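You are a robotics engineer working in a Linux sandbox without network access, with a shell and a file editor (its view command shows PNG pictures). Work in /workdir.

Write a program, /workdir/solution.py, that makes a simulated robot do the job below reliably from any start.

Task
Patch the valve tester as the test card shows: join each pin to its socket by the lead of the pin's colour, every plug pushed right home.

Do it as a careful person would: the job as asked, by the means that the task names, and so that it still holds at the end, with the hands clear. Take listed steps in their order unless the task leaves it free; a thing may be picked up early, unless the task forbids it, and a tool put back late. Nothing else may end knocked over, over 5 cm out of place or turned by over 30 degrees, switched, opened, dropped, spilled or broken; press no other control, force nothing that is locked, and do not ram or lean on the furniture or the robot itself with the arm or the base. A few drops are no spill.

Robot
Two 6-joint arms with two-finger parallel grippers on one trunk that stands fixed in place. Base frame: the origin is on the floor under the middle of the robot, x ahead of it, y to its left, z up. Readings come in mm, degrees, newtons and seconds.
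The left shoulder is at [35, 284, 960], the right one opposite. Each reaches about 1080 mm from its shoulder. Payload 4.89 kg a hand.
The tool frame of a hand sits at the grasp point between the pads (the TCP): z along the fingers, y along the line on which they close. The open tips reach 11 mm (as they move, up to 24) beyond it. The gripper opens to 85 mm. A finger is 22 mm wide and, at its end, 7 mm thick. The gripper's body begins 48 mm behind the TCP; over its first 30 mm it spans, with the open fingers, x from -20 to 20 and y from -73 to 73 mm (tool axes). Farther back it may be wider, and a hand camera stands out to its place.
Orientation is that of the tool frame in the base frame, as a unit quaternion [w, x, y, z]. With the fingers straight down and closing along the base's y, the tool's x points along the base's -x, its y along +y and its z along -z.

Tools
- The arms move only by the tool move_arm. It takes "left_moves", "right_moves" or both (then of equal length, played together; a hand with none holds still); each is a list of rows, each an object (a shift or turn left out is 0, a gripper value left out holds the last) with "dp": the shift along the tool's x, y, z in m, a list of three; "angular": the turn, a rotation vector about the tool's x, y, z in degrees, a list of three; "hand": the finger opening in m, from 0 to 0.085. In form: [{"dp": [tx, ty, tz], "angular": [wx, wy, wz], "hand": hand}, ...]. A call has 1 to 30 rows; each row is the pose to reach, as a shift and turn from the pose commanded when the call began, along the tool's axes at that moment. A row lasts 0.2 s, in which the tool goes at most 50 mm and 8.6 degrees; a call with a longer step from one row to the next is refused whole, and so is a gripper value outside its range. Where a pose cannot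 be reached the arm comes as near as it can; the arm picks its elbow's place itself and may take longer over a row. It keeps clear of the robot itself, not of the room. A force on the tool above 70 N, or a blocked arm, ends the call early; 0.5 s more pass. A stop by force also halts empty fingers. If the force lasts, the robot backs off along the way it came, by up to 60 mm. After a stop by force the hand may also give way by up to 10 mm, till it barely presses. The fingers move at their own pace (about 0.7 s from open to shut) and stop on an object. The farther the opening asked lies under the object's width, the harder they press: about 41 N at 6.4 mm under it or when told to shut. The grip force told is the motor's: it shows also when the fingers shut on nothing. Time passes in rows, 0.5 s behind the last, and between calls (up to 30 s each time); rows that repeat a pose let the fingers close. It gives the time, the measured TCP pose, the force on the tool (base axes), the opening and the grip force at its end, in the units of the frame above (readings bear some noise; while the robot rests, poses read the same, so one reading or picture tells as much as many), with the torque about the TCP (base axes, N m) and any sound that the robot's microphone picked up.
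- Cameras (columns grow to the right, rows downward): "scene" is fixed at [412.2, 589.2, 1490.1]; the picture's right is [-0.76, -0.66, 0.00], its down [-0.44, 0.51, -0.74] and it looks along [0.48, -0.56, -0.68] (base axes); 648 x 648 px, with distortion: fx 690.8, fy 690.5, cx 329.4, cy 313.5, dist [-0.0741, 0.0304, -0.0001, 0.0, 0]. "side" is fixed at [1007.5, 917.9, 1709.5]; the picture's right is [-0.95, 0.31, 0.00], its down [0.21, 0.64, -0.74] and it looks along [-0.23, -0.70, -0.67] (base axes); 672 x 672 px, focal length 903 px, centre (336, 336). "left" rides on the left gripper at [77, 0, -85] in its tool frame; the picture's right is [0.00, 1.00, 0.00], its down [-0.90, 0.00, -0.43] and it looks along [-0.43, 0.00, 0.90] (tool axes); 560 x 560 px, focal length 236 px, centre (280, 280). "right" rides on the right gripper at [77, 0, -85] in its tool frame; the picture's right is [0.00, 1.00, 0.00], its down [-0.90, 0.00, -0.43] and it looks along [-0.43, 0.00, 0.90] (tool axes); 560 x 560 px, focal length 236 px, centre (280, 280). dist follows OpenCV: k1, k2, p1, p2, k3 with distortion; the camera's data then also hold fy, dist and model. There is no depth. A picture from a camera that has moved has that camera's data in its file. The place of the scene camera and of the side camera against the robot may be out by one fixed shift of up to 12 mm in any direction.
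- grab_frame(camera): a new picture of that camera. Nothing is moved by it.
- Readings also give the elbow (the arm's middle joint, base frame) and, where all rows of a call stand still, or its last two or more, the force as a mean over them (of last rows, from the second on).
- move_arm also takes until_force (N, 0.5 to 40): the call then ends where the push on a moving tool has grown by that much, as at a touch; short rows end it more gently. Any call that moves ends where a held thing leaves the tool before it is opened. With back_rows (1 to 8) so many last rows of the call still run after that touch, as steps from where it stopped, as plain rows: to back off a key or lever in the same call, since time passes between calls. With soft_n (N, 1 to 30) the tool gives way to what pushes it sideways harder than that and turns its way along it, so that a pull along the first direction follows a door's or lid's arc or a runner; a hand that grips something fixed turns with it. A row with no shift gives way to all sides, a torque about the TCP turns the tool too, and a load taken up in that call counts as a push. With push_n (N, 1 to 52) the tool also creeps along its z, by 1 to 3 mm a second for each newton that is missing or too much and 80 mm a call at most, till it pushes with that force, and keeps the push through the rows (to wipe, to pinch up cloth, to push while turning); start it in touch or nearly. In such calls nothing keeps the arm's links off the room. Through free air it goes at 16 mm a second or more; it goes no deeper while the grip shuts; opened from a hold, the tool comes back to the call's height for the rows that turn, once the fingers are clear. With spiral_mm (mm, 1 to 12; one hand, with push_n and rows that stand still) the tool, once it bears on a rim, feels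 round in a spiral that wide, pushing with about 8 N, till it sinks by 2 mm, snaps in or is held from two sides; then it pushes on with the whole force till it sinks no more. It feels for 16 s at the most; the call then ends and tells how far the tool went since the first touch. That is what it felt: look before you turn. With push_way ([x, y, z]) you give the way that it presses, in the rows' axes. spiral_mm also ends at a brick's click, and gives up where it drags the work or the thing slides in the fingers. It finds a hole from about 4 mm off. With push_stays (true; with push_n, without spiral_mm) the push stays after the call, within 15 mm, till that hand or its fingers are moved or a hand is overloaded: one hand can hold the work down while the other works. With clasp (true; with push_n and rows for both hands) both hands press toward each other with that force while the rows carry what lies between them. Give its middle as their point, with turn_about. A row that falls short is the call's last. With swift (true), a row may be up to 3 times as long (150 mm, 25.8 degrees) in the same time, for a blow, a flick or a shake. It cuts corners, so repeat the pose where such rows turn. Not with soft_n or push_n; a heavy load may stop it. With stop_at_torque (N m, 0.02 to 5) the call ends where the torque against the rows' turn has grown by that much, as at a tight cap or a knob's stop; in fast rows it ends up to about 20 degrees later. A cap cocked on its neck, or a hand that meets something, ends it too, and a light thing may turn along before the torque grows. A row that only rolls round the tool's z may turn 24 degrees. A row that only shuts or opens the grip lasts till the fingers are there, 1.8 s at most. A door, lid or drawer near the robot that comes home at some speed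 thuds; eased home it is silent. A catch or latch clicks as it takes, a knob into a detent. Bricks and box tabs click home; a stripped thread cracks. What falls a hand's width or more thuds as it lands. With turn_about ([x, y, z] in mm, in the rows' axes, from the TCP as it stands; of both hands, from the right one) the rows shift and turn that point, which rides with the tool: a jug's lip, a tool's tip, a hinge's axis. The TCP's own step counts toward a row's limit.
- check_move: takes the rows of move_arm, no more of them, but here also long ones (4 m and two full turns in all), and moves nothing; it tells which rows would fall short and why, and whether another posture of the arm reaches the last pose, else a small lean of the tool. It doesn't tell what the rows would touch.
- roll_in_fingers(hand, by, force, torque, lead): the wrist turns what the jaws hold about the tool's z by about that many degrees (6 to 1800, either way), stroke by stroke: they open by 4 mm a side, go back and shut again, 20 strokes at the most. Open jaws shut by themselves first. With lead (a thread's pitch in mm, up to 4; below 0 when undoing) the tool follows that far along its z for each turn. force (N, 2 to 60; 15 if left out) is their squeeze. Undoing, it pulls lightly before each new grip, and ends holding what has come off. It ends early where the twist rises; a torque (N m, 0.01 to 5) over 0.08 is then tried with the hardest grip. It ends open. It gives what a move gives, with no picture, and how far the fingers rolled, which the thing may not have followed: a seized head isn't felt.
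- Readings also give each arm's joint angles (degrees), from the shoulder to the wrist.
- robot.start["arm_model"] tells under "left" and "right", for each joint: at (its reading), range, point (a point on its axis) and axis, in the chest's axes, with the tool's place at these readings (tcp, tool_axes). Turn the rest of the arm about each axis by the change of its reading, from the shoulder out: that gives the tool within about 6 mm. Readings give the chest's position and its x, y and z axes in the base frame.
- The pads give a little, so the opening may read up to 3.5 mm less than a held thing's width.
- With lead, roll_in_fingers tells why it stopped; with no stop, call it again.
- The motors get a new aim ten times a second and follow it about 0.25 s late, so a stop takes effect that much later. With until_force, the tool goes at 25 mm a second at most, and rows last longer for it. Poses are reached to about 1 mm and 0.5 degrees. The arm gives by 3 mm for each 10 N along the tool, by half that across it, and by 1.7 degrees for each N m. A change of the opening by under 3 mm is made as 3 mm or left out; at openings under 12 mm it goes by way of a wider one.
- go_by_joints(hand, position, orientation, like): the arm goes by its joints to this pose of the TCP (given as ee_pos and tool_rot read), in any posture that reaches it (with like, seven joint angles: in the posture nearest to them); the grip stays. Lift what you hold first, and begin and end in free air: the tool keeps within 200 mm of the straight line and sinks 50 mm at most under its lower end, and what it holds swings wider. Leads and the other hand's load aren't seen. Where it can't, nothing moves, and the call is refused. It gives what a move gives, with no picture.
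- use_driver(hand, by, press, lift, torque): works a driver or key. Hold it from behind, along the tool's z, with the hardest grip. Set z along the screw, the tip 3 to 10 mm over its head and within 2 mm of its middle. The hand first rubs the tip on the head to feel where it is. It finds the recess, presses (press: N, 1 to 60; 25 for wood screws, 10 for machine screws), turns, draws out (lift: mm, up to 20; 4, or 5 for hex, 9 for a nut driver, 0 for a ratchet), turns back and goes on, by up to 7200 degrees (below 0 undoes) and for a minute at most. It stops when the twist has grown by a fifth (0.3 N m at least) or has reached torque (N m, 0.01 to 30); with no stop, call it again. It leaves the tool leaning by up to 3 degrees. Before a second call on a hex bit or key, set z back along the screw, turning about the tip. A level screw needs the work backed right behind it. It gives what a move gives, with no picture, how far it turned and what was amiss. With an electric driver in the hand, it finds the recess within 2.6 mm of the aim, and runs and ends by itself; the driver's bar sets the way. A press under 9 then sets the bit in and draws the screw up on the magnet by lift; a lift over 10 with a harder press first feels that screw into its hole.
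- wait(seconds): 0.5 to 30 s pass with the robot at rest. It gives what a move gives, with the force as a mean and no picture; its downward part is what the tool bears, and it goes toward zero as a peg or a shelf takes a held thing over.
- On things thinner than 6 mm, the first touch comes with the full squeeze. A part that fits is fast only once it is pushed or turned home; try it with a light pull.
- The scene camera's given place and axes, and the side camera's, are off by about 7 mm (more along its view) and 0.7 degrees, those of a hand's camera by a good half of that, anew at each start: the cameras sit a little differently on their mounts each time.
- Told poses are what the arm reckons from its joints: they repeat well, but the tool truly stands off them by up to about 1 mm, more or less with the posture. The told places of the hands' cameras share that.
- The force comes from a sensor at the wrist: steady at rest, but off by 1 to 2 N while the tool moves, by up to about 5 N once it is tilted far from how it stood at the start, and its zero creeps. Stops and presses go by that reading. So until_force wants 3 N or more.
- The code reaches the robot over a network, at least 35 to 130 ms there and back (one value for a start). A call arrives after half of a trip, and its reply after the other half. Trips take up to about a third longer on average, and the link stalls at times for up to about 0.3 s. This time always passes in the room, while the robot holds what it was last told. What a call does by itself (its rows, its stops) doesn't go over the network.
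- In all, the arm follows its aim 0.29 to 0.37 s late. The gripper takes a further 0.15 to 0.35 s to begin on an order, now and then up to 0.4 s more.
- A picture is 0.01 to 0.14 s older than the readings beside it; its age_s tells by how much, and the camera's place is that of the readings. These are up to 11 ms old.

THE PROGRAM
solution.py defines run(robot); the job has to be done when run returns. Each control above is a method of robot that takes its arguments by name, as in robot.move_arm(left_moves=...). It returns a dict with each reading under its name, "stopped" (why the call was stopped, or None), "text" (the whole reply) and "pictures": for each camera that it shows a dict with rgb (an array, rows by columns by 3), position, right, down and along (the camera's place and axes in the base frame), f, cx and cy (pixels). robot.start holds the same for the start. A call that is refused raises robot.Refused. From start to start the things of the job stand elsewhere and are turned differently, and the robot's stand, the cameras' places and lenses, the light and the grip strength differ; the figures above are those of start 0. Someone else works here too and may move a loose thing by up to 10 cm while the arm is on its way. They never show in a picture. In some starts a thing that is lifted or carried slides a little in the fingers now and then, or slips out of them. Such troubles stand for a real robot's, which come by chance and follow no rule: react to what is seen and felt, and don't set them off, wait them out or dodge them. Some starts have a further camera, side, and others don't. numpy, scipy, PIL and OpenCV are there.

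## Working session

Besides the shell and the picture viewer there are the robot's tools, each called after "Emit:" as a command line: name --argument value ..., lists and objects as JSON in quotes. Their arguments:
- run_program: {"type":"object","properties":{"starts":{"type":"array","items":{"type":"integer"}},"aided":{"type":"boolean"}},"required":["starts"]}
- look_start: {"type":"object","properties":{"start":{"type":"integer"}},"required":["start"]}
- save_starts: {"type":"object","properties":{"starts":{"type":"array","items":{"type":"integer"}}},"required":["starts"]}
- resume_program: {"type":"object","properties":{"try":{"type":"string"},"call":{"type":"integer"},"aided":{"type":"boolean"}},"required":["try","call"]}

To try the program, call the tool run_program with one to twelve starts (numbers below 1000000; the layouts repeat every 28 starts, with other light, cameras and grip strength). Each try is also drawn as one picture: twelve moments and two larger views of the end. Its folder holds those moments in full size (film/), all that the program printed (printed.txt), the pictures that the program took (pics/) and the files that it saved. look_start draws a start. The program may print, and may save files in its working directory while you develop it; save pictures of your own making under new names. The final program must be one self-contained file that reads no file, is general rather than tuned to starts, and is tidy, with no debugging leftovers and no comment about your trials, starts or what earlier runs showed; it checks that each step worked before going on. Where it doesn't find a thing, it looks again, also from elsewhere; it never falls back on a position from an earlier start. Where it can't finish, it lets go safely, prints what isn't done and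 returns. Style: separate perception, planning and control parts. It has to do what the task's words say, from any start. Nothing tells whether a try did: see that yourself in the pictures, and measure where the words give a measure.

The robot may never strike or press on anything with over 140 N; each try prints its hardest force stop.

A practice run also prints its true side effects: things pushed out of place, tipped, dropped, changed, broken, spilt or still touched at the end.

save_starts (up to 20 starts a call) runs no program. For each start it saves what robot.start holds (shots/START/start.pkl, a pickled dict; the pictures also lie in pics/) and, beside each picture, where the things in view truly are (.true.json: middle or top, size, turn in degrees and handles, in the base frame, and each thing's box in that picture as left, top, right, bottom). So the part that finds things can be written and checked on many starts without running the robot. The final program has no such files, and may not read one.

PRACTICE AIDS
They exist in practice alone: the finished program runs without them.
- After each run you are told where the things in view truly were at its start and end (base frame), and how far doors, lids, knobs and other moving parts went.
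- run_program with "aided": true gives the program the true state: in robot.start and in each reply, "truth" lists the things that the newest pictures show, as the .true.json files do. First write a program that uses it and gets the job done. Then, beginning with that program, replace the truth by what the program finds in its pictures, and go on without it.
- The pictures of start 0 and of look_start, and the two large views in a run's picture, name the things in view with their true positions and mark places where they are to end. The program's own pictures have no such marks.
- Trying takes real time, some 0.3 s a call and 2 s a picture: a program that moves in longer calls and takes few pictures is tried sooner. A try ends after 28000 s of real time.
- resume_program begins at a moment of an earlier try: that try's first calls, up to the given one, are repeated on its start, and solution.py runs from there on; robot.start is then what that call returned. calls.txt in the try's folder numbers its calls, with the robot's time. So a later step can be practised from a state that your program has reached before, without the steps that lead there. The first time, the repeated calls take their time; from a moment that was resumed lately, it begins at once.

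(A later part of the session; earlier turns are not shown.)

```bash
cd /workdir && ls && wc -l src/*.py && cat build.sh && cat src/00_head.py
```

```text
base.py
build.sh
cam.py
crop.py
dev.py
dev_hooks.py
dry.py
e1.py
e2.py
e3.py
e4.py
e5.py
e6.py
e7.py
e8.py
ed.py
mont.py
p1.py
p2.py
pics
runs
shots
show.py
solution.py
src
src_old13
start0
t1.py
t10.py
t11.py
t12.py
t13.py
t14.py
t15.py
t16.py
t17.py
t18.py
t19.py
t2.py
t20.py
t21.py
t22.py
t23.py
t24.py
t3.py
t4.py
t5.py
t6.py
t7.py
t8.py
t9.py
v
  224 src/00_head.py
   69 src/10_camera.py
  131 src/20_panel.py
  327 src/30_plugs.py
   64 src/35_room.py
   72 src/50_kin.py
  421 src/55_plan.py
  107 src/70_control.py
  490 src/80_job.py
 1905 total
#!/bin/bash
cd /workdir; cat src/[0-9]*.py "$@" > solution.py; python -c "import ast;ast.parse(open('solution.py').read())"; python -m pyflakes solution.py 2>/dev/null; wc -l solution.py
"""Patch the valve tester as its test card shows.

Each lead is lifted from the bench by one plug. The other hand takes the plug that
hangs down, so that both ends stay under control, and the two plugs are pushed home
one after the other. The parts are: geometry, perception, planning, control, the job.
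"""
from collections import namedtuple
from itertools import product

import cv2
import numpy as np
from scipy.optimize import least_squares
from scipy.spatial.transform import Rotation

# The test card (pin colour -> socket), and the tester's two rows from left to right.
CARD = {"brown": "ANODE A", "red": "GRID A", "orange": "CATH A",
        "yellow": "HEAT 1", "green": "HEAT 2", "blue": "ANODE B",
        "purple": "GRID B", "grey": "CATH B", "white": "TAP"}
PIN_ROW = ["brown", "red", "orange", "yellow", "green", "blue", "purple", "grey", "white"]
SOCKET_ROW = ["CATH A", "GRID A", "ANODE A", "CATH B", "GRID B", "ANODE B",
              "HEAT 1", "HEAT 2", "TAP"]

# Sizes of the parts, in mm and degrees. Lengths on a plug count from the tip of its pin.
PITCH, ROW_GAP, SLOPE = 34.0, 55.0, 20.0
PIN_ROW_HEIGHT = 42.5
TESTER_FRONT, TESTER_BACK, TESTER_HALF_WIDTH, DECK_HEIGHT = -34.0, 168.0, 167.0, 33.0
DISC_RADII = (11.0, 9.5)
PIN_END, BARREL_MIDDLE, PINCH, BARREL_END, PLUG_END = 17.5, 32.5, 39.5, 47.5, 57.0
PIN_RADIUS, BARREL_RADIUS = 2.0, 6.0
CABLE_LENGTH = 228.0
CARD_WIDTH, CARD_HEIGHT, CARD_LEAN = 380.0, 285.0, 30.0

# The hand, in tool axes.
FINGER_TIP, FINGER_HALF_WIDTH, FINGER_THICKNESS = 24.0, 11.0, 7.0

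HANDS = ("left", "right")
OTHER = {"left": "right", "right": "left"}
SIDE = {"left": 1.0, "right": -1.0}


class Setback(Exception):
    """A step did not work out; the job decides how to go on."""


# ======================================================================== geometry

EX, EY, UP = np.eye(3)
FINGERS_DOWN = np.diag([-1.0, 1.0, -1.0])

Pose = namedtuple("Pose", "p R")


def unit(v):
    v = np.asarray(v, float)
    return v / np.linalg.norm(v, axis=-1, keepdims=True)


def across(v, axis):
    """The part of v that is square to the unit vector axis."""
    return v - axis * np.dot(v, axis)


def turn(axis, degrees):
    """The matrix of a turn about a unit axis."""
    return cv2.Rodrigues(np.asarray(axis, float) * np.radians(degrees))[0]


def turn_between(a, b):
    """The matrix of the shortest turn that takes unit vector a to b."""
    axis = np.cross(a, b)
    size = np.linalg.norm(axis)
    return np.eye(3) if size < 1e-9 else turn(axis / size, angle_between(a, b))


def angle_between(a, b):
    return float(np.degrees(np.arctan2(np.linalg.norm(np.cross(a, b)), np.dot(a, b))))


def rotation_vector(matrix):
    """A turn as its axis times its angle in degrees."""
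    return np.degrees(cv2.Rodrigues(np.ascontiguousarray(matrix))[0].ravel())


def heading(degrees):
    return np.array([np.cos(np.radians(degrees)), np.sin(np.radians(degrees)), 0.0])


def frame(z, x):
    z = unit(z)
    x = unit(across(np.asarray(x, float), z))
    return np.column_stack([x, np.cross(z, x), z])


def shifted(pose, shift):
    return Pose(pose.p + shift, pose.R)


def leaning(lean, side, roll=0.0):
    """Tool axes whose wrist leans from upright toward the level direction side."""
    tip = turn(unit(np.cross(UP, side)), lean)
    return tip @ turn(UP, roll) @ FINGERS_DOWN


def tilt_and_roll(axes):
    """Split tool axes into a roll about the vertical and a tilt after it."""
    tilt = turn_between(-UP, axes[:, 2])
    x = tilt.T @ axes[:, 0]
    return rotation_vector(tilt), float(np.degrees(np.arctan2(-x[1], -x[0])))


def blend(a, b, shares):
    """Poses on the way from a to b. The roll never passes the wrist's stop."""
    (tilt_a, roll_a), (tilt_b, roll_b) = tilt_and_roll(a.R), tilt_and_roll(b.R)
    poses = []
    for s in shares:
        tilt = cv2.Rodrigues(np.radians(tilt_a + s * (tilt_b - tilt_a)))[0]
        roll = turn(UP, roll_a + s * (roll_b - roll_a))
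        poses.append(Pose(a.p + s * (b.p - a.p), tilt @ roll @ FINGERS_DOWN))
    return poses


def gap(a, b):
    """How far two poses lie apart, in mm and in degrees."""
    return (float(np.linalg.norm(a.p - b.p)),
            float(np.linalg.norm(rotation_vector(a.R.T @ b.R))))


def segment_distance(points, start, end):
    """How far points lie from a segment, and at what share of its length."""
    span = end - start
    share = (points - start) @ span / (span @ span + 1e-9)
    nearest = start + np.clip(share, 0, 1)[..., None] * span
    return np.linalg.norm(points - nearest, axis=-1), share


def box_distance(points, low, high):
    """How far points lie outside a box; below 0 within it."""
    over = np.maximum(np.subtract(low, points), np.subtract(points, high))
    return np.linalg.norm(np.maximum(over, 0), axis=-1) + np.minimum(over.max(axis=-1), 0)


def finger_tip(opening):
    """How far the fingers reach beyond the TCP; they swing back as they open."""
    return FINGER_TIP - 13.0 * (opening / 85.0) ** 2.3


class Plug(namedtuple("Plug", "tip axis")):
    """A plug's place: the tip of its pin and the way that the pin points."""

    def at(self, length):
        return self.tip - self.axis * length

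    @property
    def middle(self):
        return self.at(BARREL_MIDDLE)

    @property
    def slant(self):
        """Of a plug in tool axes: its angle to the fingers."""
        return float(np.degrees(np.arctan2(self.axis[0], self.axis[2])))

    def distance(self, points):
        """How far points lie from the plug's middle line."""
        return segment_distance(points, self.tip, self.at(PLUG_END))[0]

    def in_tool(self, pose):
        return Plug(pose.R.T @ (self.tip - pose.p), pose.R.T @ self.axis)

    def in_base(self, pose):
        return Plug(pose.p + pose.R @ self.tip, pose.R @ self.axis)


class Tester:
    """The tester's place: its middle pin and the heading of its depth."""

    def __init__(self, origin, yaw):
        self.origin, self.yaw = np.asarray(origin, float), float(yaw)
        self.bench = self.origin[2] - PIN_ROW_HEIGHT
        self.back = heading(yaw)
        self.row = np.cross(self.back, UP)
        slope = np.radians(SLOPE)
        self.uphill = self.back * np.cos(slope) + UP * np.sin(slope)
        self.normal = UP * np.cos(slope) - self.back * np.sin(slope)

    def socket(self, row, column):
        return self.origin + self.row * PITCH * (column - 4) + self.uphill * ROW_GAP * row

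    def height(self, points):
        """How far points lie over the panel's plane."""
        return (points - self.origin) @ self.normal

    def local(self, points):
        """Points as depth, place along the rows and height, from the middle pin."""
        return (points - self.origin) @ np.column_stack([self.back, self.row, UP])

    def distance(self, points):
        """How far points lie outside the tester's body, at least; below 0 within it."""
        depth, place, height = np.moveaxis(self.local(points), -1, 0)
        return np.max([TESTER_FRONT - depth, depth - TESTER_BACK, np.abs(place) - TESTER_HALF_WIDTH,
                       height - DECK_HEIGHT, self.height(points)], axis=0)

    def hides(self, point, eye):
        return bool(self.distance(np.linspace(point, eye, 60)).min() < 0)


class Card:
    """The test card's place: the middle of its lower edge and the heading of its lean."""

    def __init__(self, origin, yaw):
        self.origin, self.back = np.asarray(origin, float), heading(yaw)
        self.row = np.cross(self.back, UP)
        lean = np.radians(CARD_LEAN)
        self.rise = self.back * np.sin(lean) + UP * np.cos(lean)

    def distance(self, points):
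        """How far points lie from the card and the stand under it."""
        offsets = points - self.origin
        card = offsets @ np.column_stack([self.row, self.rise, np.cross(self.row, self.rise)])
        stand = offsets @ np.column_stack([self.row, self.back, UP])
        return np.minimum(
            box_distance(card, (-CARD_WIDTH / 2, 0, -8), (CARD_WIDTH / 2, CARD_HEIGHT, 0)),
            box_distance(stand, (-150, 25, -200), (150, 200, 0)))
```

```bash
cd /workdir && cat src/50_kin.py src/55_plan.py
```

```text
# ======================================================================== planning

class ArmModel:
    """One arm's kinematics, from the robot's description of its joints."""

    def __init__(self, model, chest):
        self.used = [i for i, (low, high) in enumerate(model["range"]) if high > low]
        self.home = np.array(model["at"])[self.used]
        self.limits = np.array(model["range"])[self.used].T + [[4, 4, 14, 6, 0, 5],
                                                               [-4, -4, -4, -6, 0, -5]]
        self.limits[:, 4] = 16, 164
        self.points = chest.p + np.array(model["point"])[self.used] @ chest.R.T
        self.axes = unit(np.array(model["axis"])[self.used]) @ chest.R.T
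        tool = np.array(model["tool_axes"]) @ chest.R.T
        self.tool = Pose(chest.p + chest.R @ model["tcp"], frame(tool[2], tool[0]))

    def forward(self, joints):
        """The tool's pose, and a point on each joint with the joint's axis."""
        R, shift = np.eye(3), np.zeros(3)
        points, axes = np.empty((6, 3)), np.empty((6, 3))
        for i, angle in enumerate(joints - self.home):
            points[i], axes[i] = R @ self.points[i] + shift, R @ self.axes[i]
            R = R @ turn(self.axes[i], angle)
            shift = points[i] - R @ self.points[i]
        return Pose(R @ self.tool.p + shift, R @ self.tool.R), points, axes

    def solve(self, pose, joints=None):
        """Joint angles for a pose, in the posture of the given ones; None if out of reach."""
        if joints is None:
            roll = tilt_and_roll(pose.R)[1] - tilt_and_roll(self.tool.R)[1]
            joints = self.home + np.eye(6)[5] * roll * np.sign(self.axes[5, 2])
        for _ in range(16):
            tool, points, axes = self.forward(joints)
            miss = np.concatenate([pose.p - tool.p,
                                   200 * np.radians(rotation_vector(pose.R @ tool.R.T))])
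            if np.linalg.norm(miss) < 0.5:
                fits = np.all((joints > self.limits[0]) & (joints < self.limits[1]))
                return joints if fits else None
            jacobian = np.vstack([np.cross(axes, tool.p - points).T, 200 * axes.T])
            step = np.degrees(np.linalg.solve(jacobian.T @ jacobian + 25 * np.eye(6),
                                              jacobian.T @ miss))
            joints = joints + step * min(1.0, 25 / (np.abs(step).max() + 1e-9))
        return None

    def balls(self, joints):
        """Balls (x, y, z, radius) that cover the forearm and the wrist."""
        tool, points, _ = self.forward(joints)
        elbow, first, second, flange = points[2:6]
        third = flange - tool.R[:, 2] * 100
        centres = [elbow + (first - elbow) * share for share in (0, 0.25, 0.5, 0.75)]
        centres += [first, (first + second) / 2, second, (second + third) / 2, third]
        return np.column_stack([centres, [70, 52, 48, 48, 66, 46, 64, 46, 58]])


def hand_balls(pose, opening):
    """Balls (x, y, z, radius) that cover a hand and its camera; the first four are the pads."""
    half, tip = opening / 2, finger_tip(opening)
    balls = [(x, side * (half + 3.5), tip - 6, 7) for x in (-6, 6) for side in (-1, 1)]
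    for side in (-1, 1):
        balls += [(0, side * (half + 4), tip - 24, 12), (0, side * (half + 7), tip - 46, 17),
                  (0, side * (half / 2 + 30), -52, 24)]
    balls += [(0, 0, -72, 36), (0, 0, -105, 42), (-40, 0, -100, 25), (52, 0, -105, 18),
              (82, 0, -96, 23), (0, 0, -150, 43), (0, 0, -195, 44)]
    balls = np.array(balls, float)
    return np.column_stack([pose.p + balls[:, :3] @ pose.R.T, balls[:, 3]])


def balls_gap(a, b):
    apart = np.linalg.norm(a[:, None, :3] - b[None, :, :3], axis=2)
    return float(np.min(apart - a[:, 3:] - b[:, 3]))


OPEN_WIDE, OPEN_TO_PICK, OPEN_TO_TAKE, OPEN_AT_PANEL, SHUT = 85.0, 26.0, 45.0, 23.0, 0.0

# The side from which each hand comes to a hanging plug, and those from which it looks first.
TAKING_SIDE = {"left": 158.0, "right": 245.0}
WATCHING_SIDES = {"left": (215.0, 155.0), "right": (175.0, 235.0)}

# A plug is carried HIGH over the wiring, comes down a GATE outside its row and goes in LOW.
# So it pushes the other leads aside, and never dives through one of their loops.
HIGH, LOW, GATE = 165.0, 16.0, 40.0
LEAST_MARGIN = 4.0

# Where a pin is tried round its socket's middle: toward the wrist and aside, in mm.
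DABS = np.array([(0, 0), (1.8, 0), (-1.8, 0), (3.6, 0), (-3.6, 0), (0.9, 1.4), (-0.9, -1.4),
                 (0.9, -1.4), (-0.9, 1.4), (5.4, 0), (-5.4, 0)])


def slanted_grip(slant):
    """A plug slanted in the pads, its barrel 6 mm proud of the fingertips."""
    axis = turn(EY, slant) @ UP
    return Plug(UP * 12.0 + axis * PINCH, axis)


BEST_GRIP = slanted_grip(39.0)


def is_fit_to_plug(grip):
    """Whether a plug is held firmly, and so that the fingers let it go right home."""
    corner = np.array([FINGER_HALF_WIDTH, 0, FINGER_TIP])
    proud = (grip.at(PIN_END) - corner) @ grip.axis
    return 1.5 < proud < 13 and 24 < grip.slant < 56 and grip.distance(UP * 12.0) < 8


def placing(grip, tip, axis, side):
    """The pose that puts a held plug at tip, along axis, with the wrist leaning toward side."""
    axes = frame(axis, side) @ frame(grip.axis, EX).T
    return Pose(tip - axes @ grip.tip, axes)


def plugging(tester, grip, mark, azimuth, height, out=0.0):
    """The pose with the pin's tip this high over a socket and so far outside its row.

    azimuth turns the hand's lean leftward from the front.
    """
    tip = tester.socket(*mark) + tester.normal * height + tester.uphill * (out if mark[0] else -out)
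    return placing(grip, tip, -tester.normal, turn(tester.normal, -azimuth) @ -tester.uphill)


def backed(pose, distance):
    return shifted(pose, -pose.R[:, 2] * distance)


def looking(target, distance, lean, side, roll):
    """A pose from which the hand's camera sees target clear of the fingers."""
    axes = leaning(lean, heading(side), roll)
    return Pose(target - axes @ (unit([-0.3, 0, 0.95]) * distance + [77, 0, -85]), axes)


def resting(hand):
    return Pose(np.array([600.0, SIDE[hand] * 320, 1020.0]), leaning(20, -EX))


def hanging_place(held):
    """Where the other plug's middle hangs when this plug is held in the air."""
    rise = -held.axis[2]
    return (held.at(PLUG_END) - across(held.axis, UP) * (45 + 50 * rise)
            - UP * (235 - 30 * rise - 30 * rise ** 2))


def patching_order(targets, covered):
    """An order of the leads that fills the upper row outward, and takes top leads first.

    targets gives each colour's column; covered holds pairs (lower lead, upper lead).
    """
    colours = sorted(targets, key=targets.get)
    orders = []
    for ways in product((False, True), repeat=len(colours) - 1):
        low = high = ways.count(False)
        order = [colours[low]]
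        for way in ways:
            low, high = low - (not way), high + way
            order.append(colours[high if way else low])
        orders.append(order)

    def cost(order):
        early = sum(order.index(lower) < order.index(upper) for lower, upper in covered)
        crossed = sum(min(PIN_ROW.index(a), targets[a]) < targets[b] < max(PIN_ROW.index(a), targets[a])
                      for i, a in enumerate(order) for b in order[i + 1:])
        return 10 * early + crossed + 0.1 * abs(targets[order[0]] - 4)

    return min(orders, key=cost)


class Planner:
    """Chooses poses and ways that the arms can reach and that keep clear of the room."""

    def __init__(self, start):
        chest = Pose(np.array(start["chest position"], float), np.array(start["chest axes"]).T)
        self.models = {hand: ArmModel(start["arm_model"][hand], chest) for hand in HANDS}
        self.tester, self.card, self.front, self.wall = None, None, 0.0, -560.0
        self.patched = []

    # --- clearance

    def body(self, hand, pose, opening):
        """The balls that cover a hand and its arm; None if the pose is out of reach."""
        joints = self.models[hand].solve(pose)
        if joints is None:
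            return None
        return np.vstack([hand_balls(pose, opening), self.models[hand].balls(joints)])

    def distance(self, points):
        """How far points lie from the bench, the wall, the tester and the card."""
        gaps = [points[:, 1] - self.wall]
        if self.tester:
            local = self.tester.local(points)
            gaps += [points[:, 2] - self.tester.bench, self.tester.distance(points),
                     box_distance(local, (100, -150, 0), (160, 150, 55)),
                     box_distance(local, (110, -20, 0), (150, 20, 90))]
        if self.card:
            gaps.append(self.card.distance(points))
        return np.min(gaps, axis=0)

    def margin(self, poses, openings, hanging=None):
        """The least gap between the arms, or a hanging lead, and all else; pads aside."""
        bodies = [self.body(hand, pose, openings[hand]) for hand, pose in poses.items()]
        if any(body is None for body in bodies):
            return -999.0
        gaps = [balls_gap(*bodies) - 10] if len(bodies) == 2 else []
        gaps += [np.min(self.distance(body[4:, :3]) - body[4:, 3]) for body in bodies]
        if hanging:
            hand, grip = hanging
            gaps.append(self.hanging_margin(grip.in_base(poses[hand])))
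        return float(min(gaps))

    def hanging_margin(self, held):
        """How clear of the room a lead hangs from this plug, and how well over the bench."""
        line = hanging_place(held) + UP * np.array([[-BARREL_MIDDLE], [30], [90]])
        return min(self.distance(line).min() - 15, self.wiring_distance(line).min() + 20,
                   line[0, 0] - self.front - 10)

    def wiring_distance(self, points):
        """How far points lie from the space that the patched leads take up."""
        if not self.patched:
            return np.full(len(points), 999.0)
        panel = (points - self.tester.origin) @ np.column_stack(
            [self.tester.row, self.tester.uphill, self.tester.normal])
        return box_distance(panel, (-165, -35, 0), (165, ROW_GAP + 25, 145))

    def is_free(self, hand, pose):
        """Whether an open hand can stand there, clear of the room and of the wiring."""
        return self.way_margin({hand: pose}, [{hand: pose}], {hand: OPEN_WIDE}) > 10

    def way_margin(self, now, stages, openings, hanging=None):
        least = 999.0
        for stage in stages:
            goals = {**now, **stage}
            steps = max(max(np.divide(gap(now[hand], goals[hand]), (30, 10))) for hand in now)
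            shares = np.linspace(0, 1, int(steps) + 2)[1:]
            ways = {hand: blend(now[hand], goals[hand], shares) for hand in now}
            for i in range(len(shares)):
                poses = {hand: way[i] for hand, way in ways.items()}
                least = min(least, self.margin(poses, openings, hanging))
                for hand in stage:
                    balls = hand_balls(poses[hand], openings[hand])
                    least = min(least, np.min(self.wiring_distance(balls[:, :3]) - balls[:, 3]) + 25)
            now = goals
        return least

    def route(self, now, goals, openings, hanging=None):
        """Stages that bring the hands from now to their goals, round what is in the way."""
        ends = [self.way_margin(poses, [poses], openings, hanging)
                for poses in (now, {**now, **goals})]
        wanted = min(20.0, min(ends) - 2)
        ways = [[goals]]
        if hanging:
            ways.append(self.along_front(now, goals, *hanging) + [goals])
        for back, rise in ((0, 70), (70, 30), (60, 150), (160, 60), (150, 220), (260, 160)):
            shift = UP * rise - EX * back
            first, second = ({hand: shifted(poses[hand], shift) for hand in goals}
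                             for poses in (now, goals))
            ways += [[second, goals], [first, goals], [first, second, goals]]
        return self.freest(now, ways, openings, wanted, hanging)

    def freest(self, now, ways, openings, wanted, hanging=None):
        """The first of the ways that has the wanted margin, or else the one with the most."""
        margins = []
        for way in ways:
            margins.append(self.way_margin(now, way, openings, hanging))
            if margins[-1] >= wanted > -500:
                return way
        if max(margins) < -5:
            raise Setback("there is no free way for the arms")
        return ways[int(np.argmax(margins))]

    def along_front(self, now, goals, hand, grip):
        """Stages that carry a hanging lead along the strip of bench in front of the tester."""
        start, end = (hanging_place(grip.in_base(poses[hand])) for poses in (now, goals))
        shares = np.linspace(0, 1, 5)
        stages = []
        for share, pose in zip(shares, blend(now[hand], goals[hand], shares)):
            place = start + share * (end - start)
            edge = self.tester.origin + self.tester.row * np.clip(self.tester.local(place)[1], -200, 200)
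            place[0] = min(place[0], max(self.front + 45, (self.front + edge[0]) / 2 - 30))
            stages.append({hand: shifted(pose, place - hanging_place(grip.in_base(pose)))})
        return stages

    def swing(self, now, grips, goals):
        """Stages that bring two hands with one lead between them round each other to their goals."""
        turns = {hand: blend(now[hand], goals[hand], (0.25, 0.5, 0.75)) for hand in HANDS}
        stages = []
        for left, right in zip(turns["left"], turns["right"]):
            span = (grips["left"].in_base(left).at(PLUG_END) - grips["right"].in_base(right).at(PLUG_END))
            wanted = np.sqrt(max(165 ** 2 - span[0] ** 2 - span[2] ** 2, 0))
            spread = EY * max(0.0, min(wanted, 140) - span[1]) / 2
            stages.append({"left": shifted(left, spread), "right": shifted(right, -spread)})
        ways = []
        for back, rise, ends in product((0, 60), (0, 50, 100), (False, True)):
            way = [now] + stages + [goals] if ends else stages
            ways.append([{hand: shifted(pose, UP * rise - EX * back) for hand, pose in stage.items()}
                         for stage in way] + [goals])
        return self.freest(now, ways, dict.fromkeys(HANDS, 12.0), 8.0)

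    # --- picking a plug off the bench

    def search_poses(self, trace):
        """Hands and poses from which they see the bench, part by part, beginning near trace."""
        places = ((-40, 290, 110, 10), (70, 270, 110, 20), (-130, 40, 200, 0), (0, 450, 110, 15),
                  (170, 400, 110, 35), (-110, 230, 70, 0))
        near = self.nearer_hand(trace)
        ways = [(near, Pose(np.array([*trace[:2], self.tester.bench + 160]), leaning(10, -EX)))]
        for hand in (near, OTHER[near]):
            ways += [(hand, Pose(self.tester.origin + (ahead, aside * SIDE[hand], rise), leaning(lean, -EX)))
                     for ahead, aside, rise, lean in places]
        return [(hand, pose) for hand, pose in ways if self.is_free(hand, pose)]

    def nearer_hand(self, point):
        return "left" if self.tester.local(point)[1] < 0 else "right"

    def picks(self, plug):
        """Ways to grip a lying plug's barrel: (awkwardness, pose)."""
        yaw = np.degrees(np.arctan2(plug.axis[1], plug.axis[0]))
        pads = np.array([(x, y * (OPEN_TO_PICK / 2 + FINGER_THICKNESS), FINGER_TIP)
                         for x in (-FINGER_HALF_WIDTH, FINGER_HALF_WIDTH) for y in (-1, 1)])
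        for skew, lean, tilt in product((0, -12, 12, -23, 23, -33, 33), (20, 5, 32, 44, 56, -20, -35),
                                        (0, -7, 7)):
            way = heading(yaw + skew)
            axes = turn(way, tilt) @ leaning(lean, -way, yaw + skew - 180)
            slope = np.tan(np.radians(abs(lean)))
            chord = (min(5 / slope, 2 * FINGER_HALF_WIDTH) - 5 * slope) / 2 * np.sign(lean)
            corner = np.array([-FINGER_HALF_WIDTH * np.sign(lean), 0, FINGER_TIP])
            place = plug.middle - way * chord - axes @ corner
            place[2] = plug.middle[2] - BARREL_RADIUS + 0.2 - np.min(pads @ axes[2])
            cost = (skew / 16) ** 2 + ((lean - 20) / 30) ** 2 + (tilt / 5) ** 2
            yield cost, Pose(place, axes)

    def pick(self, hands, plugs, clutter):
        """The best (hand, plug, pose, approach) for these plugs; clutter rates a pose."""
        rated = [(cost + clutter(pose), plug, pose) for plug in plugs for cost, pose in self.picks(plug)]
        ways = [(cost + 4 * (hand != self.nearer_hand(plug.middle)), hand, plug, pose)
                for cost, plug, pose in rated for hand in hands]
        best, best_cost = None, 99.0
        for cost, hand, plug, pose in sorted(ways, key=lambda way: way[0]):
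            if cost > best_cost:
                break
            pads = hand_balls(pose, OPEN_TO_PICK)[:4]
            if np.min(self.tester.distance(pads[:, :3])) < 9:
                continue
            lifted = shifted(pose, UP * 12)
            for approach in (shifted(pose, UP * 60), backed(shifted(pose, UP * 25), 60)):
                margin = min(self.margin({hand: p}, {hand: OPEN_TO_PICK}) for p in (lifted, approach))
                total = cost + max(0.0, 30 - margin) / 8
                if margin > 8 and total < best_cost:
                    best, best_cost = (hand, plug, pose, approach), total
        if best is None:
            raise Setback("no plug of the lead can be reached")
        return best

    def lifting(self, now, hand, grip, openings):
        """Stages that raise a gripped lead until it hangs clear of the bench or the wiring."""
        pose = now[hand]
        lowest = hanging_place(grip.in_base(pose)) - UP * BARREL_MIDDLE
        depth, place, _ = self.tester.local(lowest)
        over_tester = abs(place) < TESTER_HALF_WIDTH + 10 and depth > TESTER_FRONT - 10
        rise = self.tester.bench + (210 if over_tester else 45) - lowest[2]
        if rise < 25:
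            return []
        ways = [[{hand: shifted(pose, -EX * back * 0.7 + UP * rise * 0.2)},
                 {hand: Pose(pose.p - EX * back + UP * rise, turn(EY, -back / 6) @ pose.R)}]
                for back in (0, 40, 80, 120, 160)]
        return max(ways, key=lambda way: min(self.way_margin(now, way, openings), 8))

    # --- passing a hanging plug from hand to hand

    def station(self):
        """Where a lead is passed on: its hanging plug's middle, over the bench beside the tester."""
        corner = self.tester.socket(0, 0) - self.tester.row * 31
        return np.array([max(self.front + 105, corner[0] - 60), corner[1] + 150, self.tester.bench + 92])

    def upright_taking(self, hand, middle, veer=0.0):
        """The pose that takes a plug which hangs straight down."""
        return placing(BEST_GRIP, middle - UP * BARREL_MIDDLE, -UP, heading(TAKING_SIDE[hand] + veer))

    def taking(self, hand, plug, grip, holder, veer):
        """The pose that takes a hanging plug in this grip, clear of the holder's pose."""
        upright = self.upright_taking(hand, plug.middle, veer)
        openings = {hand: OPEN_TO_TAKE, OTHER[hand]: 12.0}

        def cost(pose):
            margin = min(self.margin({hand: backed(pose, back), OTHER[hand]: holder}, openings)
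                         for back in (0, 50))
            return max(0.0, 15 - margin) + gap(pose, upright)[1] / 10

        pose = min((placing(grip, plug.tip, plug.axis, heading(TAKING_SIDE[hand] + veer + more))
                    for more in (0, -20, 20, -40, 40, -70, 70)), key=cost)
        if cost(pose) > 25:
            raise Setback("the hanging plug cannot be reached")
        return pose

    def watching(self, hand, middle, veer=0.0):
        """Two poses from which a hand sees a plug that hangs near middle, against the bench."""
        return [looking(middle, 220, 37, side + veer, side + veer - 180) for side in WATCHING_SIDES[hand]]

    def holding(self, hand, grip):
        """The pose in which a hand lets its lead hang at the station.

        The cable should leave toward the other hand: it then bends away from that hand's body.
        """
        station, other = self.station(), OTHER[hand]
        takes = self.watching(other, station) + [self.upright_taking(other, station)]
        openings = {hand: 12.0, other: OPEN_TO_TAKE}
        ways = []
        for lean, side, roll in product((12, 25, 38, 50), (-20, 20, 45, 75), (45, 75, 105, 135, 160)):
            axes = leaning(lean, heading(180 - side * SIDE[hand]), -roll * SIDE[hand])
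            held = grip.in_base(Pose(np.zeros(3), axes))
            facing = unit(across(-held.axis, UP)) @ heading(TAKING_SIDE[other])
            cost = 8 * max(0.0, -held.axis[2] - 0.7) + lean / 50 + roll / 150 + 2 * (1 - facing)
            ways.append((cost, Pose(station - hanging_place(held), axes)))
        best, best_cost = None, 99.0
        for cost, pose in sorted(ways, key=lambda way: way[0]):
            if cost > best_cost:
                break
            margin = min(self.margin({hand: shifted(pose, UP * 15), other: take}, openings)
                         for take in takes)
            cost += max(0.0, 35 - margin) / 8
            if margin > -5 and cost < best_cost:
                best, best_cost = pose, cost
        if best is None:
            raise Setback("the hands cannot meet")
        return best

    def letting_hang(self, hand, grips):
        """Poses from which this hand lets its plug hang at the station, under the other hand."""
        axes = self.upright_taking(hand, self.station()).R
        middle = self.station() + unit(across(-axes[:, 2], UP)) * 10 + UP * 15
        return {hand: Pose(middle - axes @ grips[hand].middle, axes),
                OTHER[hand]: self.holding(OTHER[hand], grips[OTHER[hand]])}

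    # --- plugging in

    def wiring(self):
        """Points on the plugs that stand in the panel, and on the arches of their leads."""
        plugs, arches, normal = [np.zeros((0, 3))], [np.zeros((0, 3))], self.tester.normal
        angles = np.linspace(0, np.pi, 20)[:, None]
        for marks in self.patched:
            a, b = (self.tester.socket(*mark) for mark in marks)
            plugs += [foot + normal * np.array([[10], [24]]) for foot in (a, b)]
            height = 0.47 * np.sqrt(CABLE_LENGTH ** 2 - 1.2 * np.sum((a - b) ** 2))
            arches.append(a + (b - a) * (1 - np.cos(angles)) / 2
                          + normal * (40 + height * np.sin(angles)))
        return np.vstack(plugs), np.vstack(arches)

    def pair(self, first, grip, mark, azimuth, height, out):
        """Poses with one hand's plug over a socket of the upper row, and the other's waiting near."""
        second, tester = OTHER[first], self.tester
        waiting = plugging(tester, BEST_GRIP, mark, SIDE[second] * 25, 62 + 0.75 * height)
        shift = tester.row * SIDE[first] * 90 + tester.uphill * (out / 2 - 115)
        return {first: plugging(tester, grip, mark, azimuth, height, out), second: shifted(waiting, shift)}

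    def entering(self, hand, grip, mark, azimuth):
        """The stages by which a held plug comes to stand over its socket."""
        if mark[0]:
            return [self.pair(hand, grip, mark, azimuth, *place)
                    for place in ((HIGH, GATE), (LOW, GATE), (LOW, 0))]
        return [{hand: plugging(self.tester, grip, mark, azimuth, *place)}
                for place in ((70, GATE + 10), (LOW, GATE), (LOW, 0))]

    def plugging_margin(self, hand, grip, mark, azimuth):
        """The least margin of a hand that pushes a plug home and draws back."""
        home = plugging(self.tester, grip, mark, azimuth, -PIN_END)
        return min(self.margin({hand: pose}, {hand: OPEN_AT_PANEL}) for pose in (home, backed(home, 140)))

    def plugging_way(self, hand, grip, mark):
        """The side from which a hand best comes to a socket: (awkwardness, azimuth)."""
        plugs, arches = self.wiring()
        ways = [(99.0, 0.0)]
        for outward in (-15, 0, 15, 35, 55, 75, 90):
            azimuth = outward * SIDE[hand]
            margin = min(self.plugging_margin(hand, grip, mark, azimuth),
                         *(self.margin(stage, dict.fromkeys(HANDS, 12.0))
                           for stage in self.entering(hand, grip, mark, azimuth)))
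            balls = hand_balls(plugging(self.tester, grip, mark, azimuth, -PIN_END), OPEN_AT_PANEL)

            def depths(points):
                return np.max(balls[:, 3] - np.linalg.norm(points[:, None] - balls[:, :3], axis=2), 1)

            cost = (np.sum(np.maximum(depths(plugs) + 9, 0)) + np.sum(np.maximum(depths(arches) + 10, 0)) / 40
                    + max(0.0, 18 - margin) / 4 + abs(outward - (70 if mark[0] else 10)) / 60)
            if margin > LEAST_MARGIN + 3:
                ways.append((float(cost), azimuth))
        return min(ways)

    def sheddings(self, hand, pose):
        """Ways to draw back fingers on which a lead hangs, each pointing them at a part of the panel."""
        for row, column in ((0.5, 4), (0, 0), (0, 8), (1, 0), (1, 8)):
            toward = unit(self.tester.socket(row, column) + self.tester.normal * 30 - pose.p)
            turning = rotation_vector(turn_between(pose.R[:, 2], toward))
            axes = turn(unit(turning), min(np.linalg.norm(turning) + 10, 30)) @ pose.R
            eased = Pose(pose.p + pose.R[:, 2] * 10, axes)
            way = [{hand: eased}, {hand: shifted(backed(eased, 80), UP * 20)}]
            if min(self.margin(stage, {hand: OPEN_AT_PANEL}) for stage in way) > LEAST_MARGIN:
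                yield way
```

```bash
cd /workdir && cat src/70_control.py
```

```text
# ========================================================================= control

class Arms:
    """Moves both arms to poses in the base frame, and takes the hands' pictures."""

    ROWS_A_CALL, ROW_MM, ROW_DEGREES = 30, 45.0, 8.0

    def __init__(self, robot):
        self.robot, self.reading = robot, robot.start
        self.mounts = {hand: np.zeros(6) for hand in HANDS}
        self.palettes = {hand: None for hand in HANDS}

    def pose(self, hand):
        w, x, y, z = self.reading[hand + "_tool_rot"]
        return Pose(np.array(self.reading[hand + "_ee_pos"], float),
                    Rotation.from_quat([x, y, z, w]).as_matrix())

    def poses(self):
        return {hand: self.pose(hand) for hand in HANDS}

    def opening(self, hand):
        return float(self.reading[hand + "_opening"])

    def holds(self, hand):
        """Whether fingers that were shut on a plug's barrel still have it."""
        return self.opening(hand) > 8

    def force(self, hand):
        return np.array(self.reading[hand + "_ft_force"], float)

    def is_blocked(self):
        return "blocked" in (self.reading["stopped"] or "")

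    def heard(self, sound):
        return any(line.startswith("heard") and sound in line
                   for line in self.reading["text"].splitlines())

    def look(self, hand):
        picture = self.robot.grab_frame(camera=hand)["pictures"][hand]
        return View(hand, picture, self.pose(hand), self.opening(hand),
                    self.mounts[hand], self.palettes[hand])

    def wait(self, seconds):
        self.reading = self.robot.wait(seconds=seconds)

    def send(self, paths, openings=None, **options):
        """One call, with a pose for each row. True if nothing stopped it."""
        rows = {}
        for hand, path in paths.items():
            start = self.pose(hand)
            grip = {"hand": openings[hand] / 1000} if hand in (openings or {}) else {}
            rows[hand + "_moves"] = [
                {"dp": np.round(start.R.T @ (pose.p - start.p) / 1000, 6).tolist(),
                 "angular": np.round(rotation_vector(start.R.T @ pose.R), 3).tolist(), **grip}
                for pose in path]
        self.reading = self.robot.move_arm(**rows, **options)
        return not self.reading["stopped"]

    def legs(self, stages, pace):
        """The way through the stages, cut into legs of poses that ease in and out."""
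        now = {hand: self.pose(hand) for hand in HANDS if any(hand in stage for stage in stages)}
        for stage in stages:
            goals = {**now, **stage}
            probes = [blend(now[hand], goals[hand], np.linspace(0, 1, 9)) for hand in now]
            distance, angle = 8 * np.max([gap(a, b) for way in probes for a, b in zip(way, way[1:])], 0)
            rows = max(distance / pace, angle / self.ROW_DEGREES, 0.1)
            parts = int(np.ceil(max(rows / 26, angle / 140)))
            ramp = min(3, int(rows / parts / 2 + 0.75))
            steps = np.arange(1, int(np.ceil(rows / parts)) + ramp + 1)
            speeds = np.minimum(np.minimum(steps, steps[::-1]), ramp + 1)
            for part in range(parts):
                shares = (part + np.cumsum(speeds) / speeds.sum()) / parts
                yield {hand: blend(now[hand], goals[hand], shares) for hand in now}
            now = goals

    def move(self, *stages, pace=ROW_MM, openings=None, **options):
        """Go through stages, each a pose for one or both hands. True if the hands got there."""
        legs = list(self.legs(stages, pace))
        while legs:
            paths = legs.pop(0)
            while legs and all(len(path) + len(legs[0][hand]) <= self.ROWS_A_CALL
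                               and max(gap(path[0], pose)[1] for pose in legs[0][hand]) < 150
                               for hand, path in paths.items()):
                paths = {hand: paths[hand] + leg for hand, leg in legs.pop(0).items()}
            if not self.send(paths, openings, **options):
                return False
            misses = [gap(self.pose(hand), path[-1]) for hand, path in paths.items()]
            if np.any(np.max(misses, axis=0) > (10, 3)):
                return False
        return True

    def grip(self, hand, opening):
        """Drive the fingers to an opening and tell the one that they reach."""
        self.send({hand: [self.pose(hand)]}, {hand: opening})
        return self.opening(hand)

    def feel(self, hand, shift, force):
        """Go slowly by a shift, until the push on the hand has grown by this force."""
        pose, rows = self.pose(hand), min(self.ROWS_A_CALL, int(np.linalg.norm(shift) / 1.6) + 1)
        self.send({hand: [shifted(pose, shift * (row + 1) / rows) for row in range(rows)]},
                  until_force=force)

    def press(self, hand, way, force):
        """Push along a way in the tool's axes until the hand sinks no more."""
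        self.send({hand: [self.pose(hand)] * 3}, push_n=force, push_way=way.tolist(), spiral_mm=1)
```

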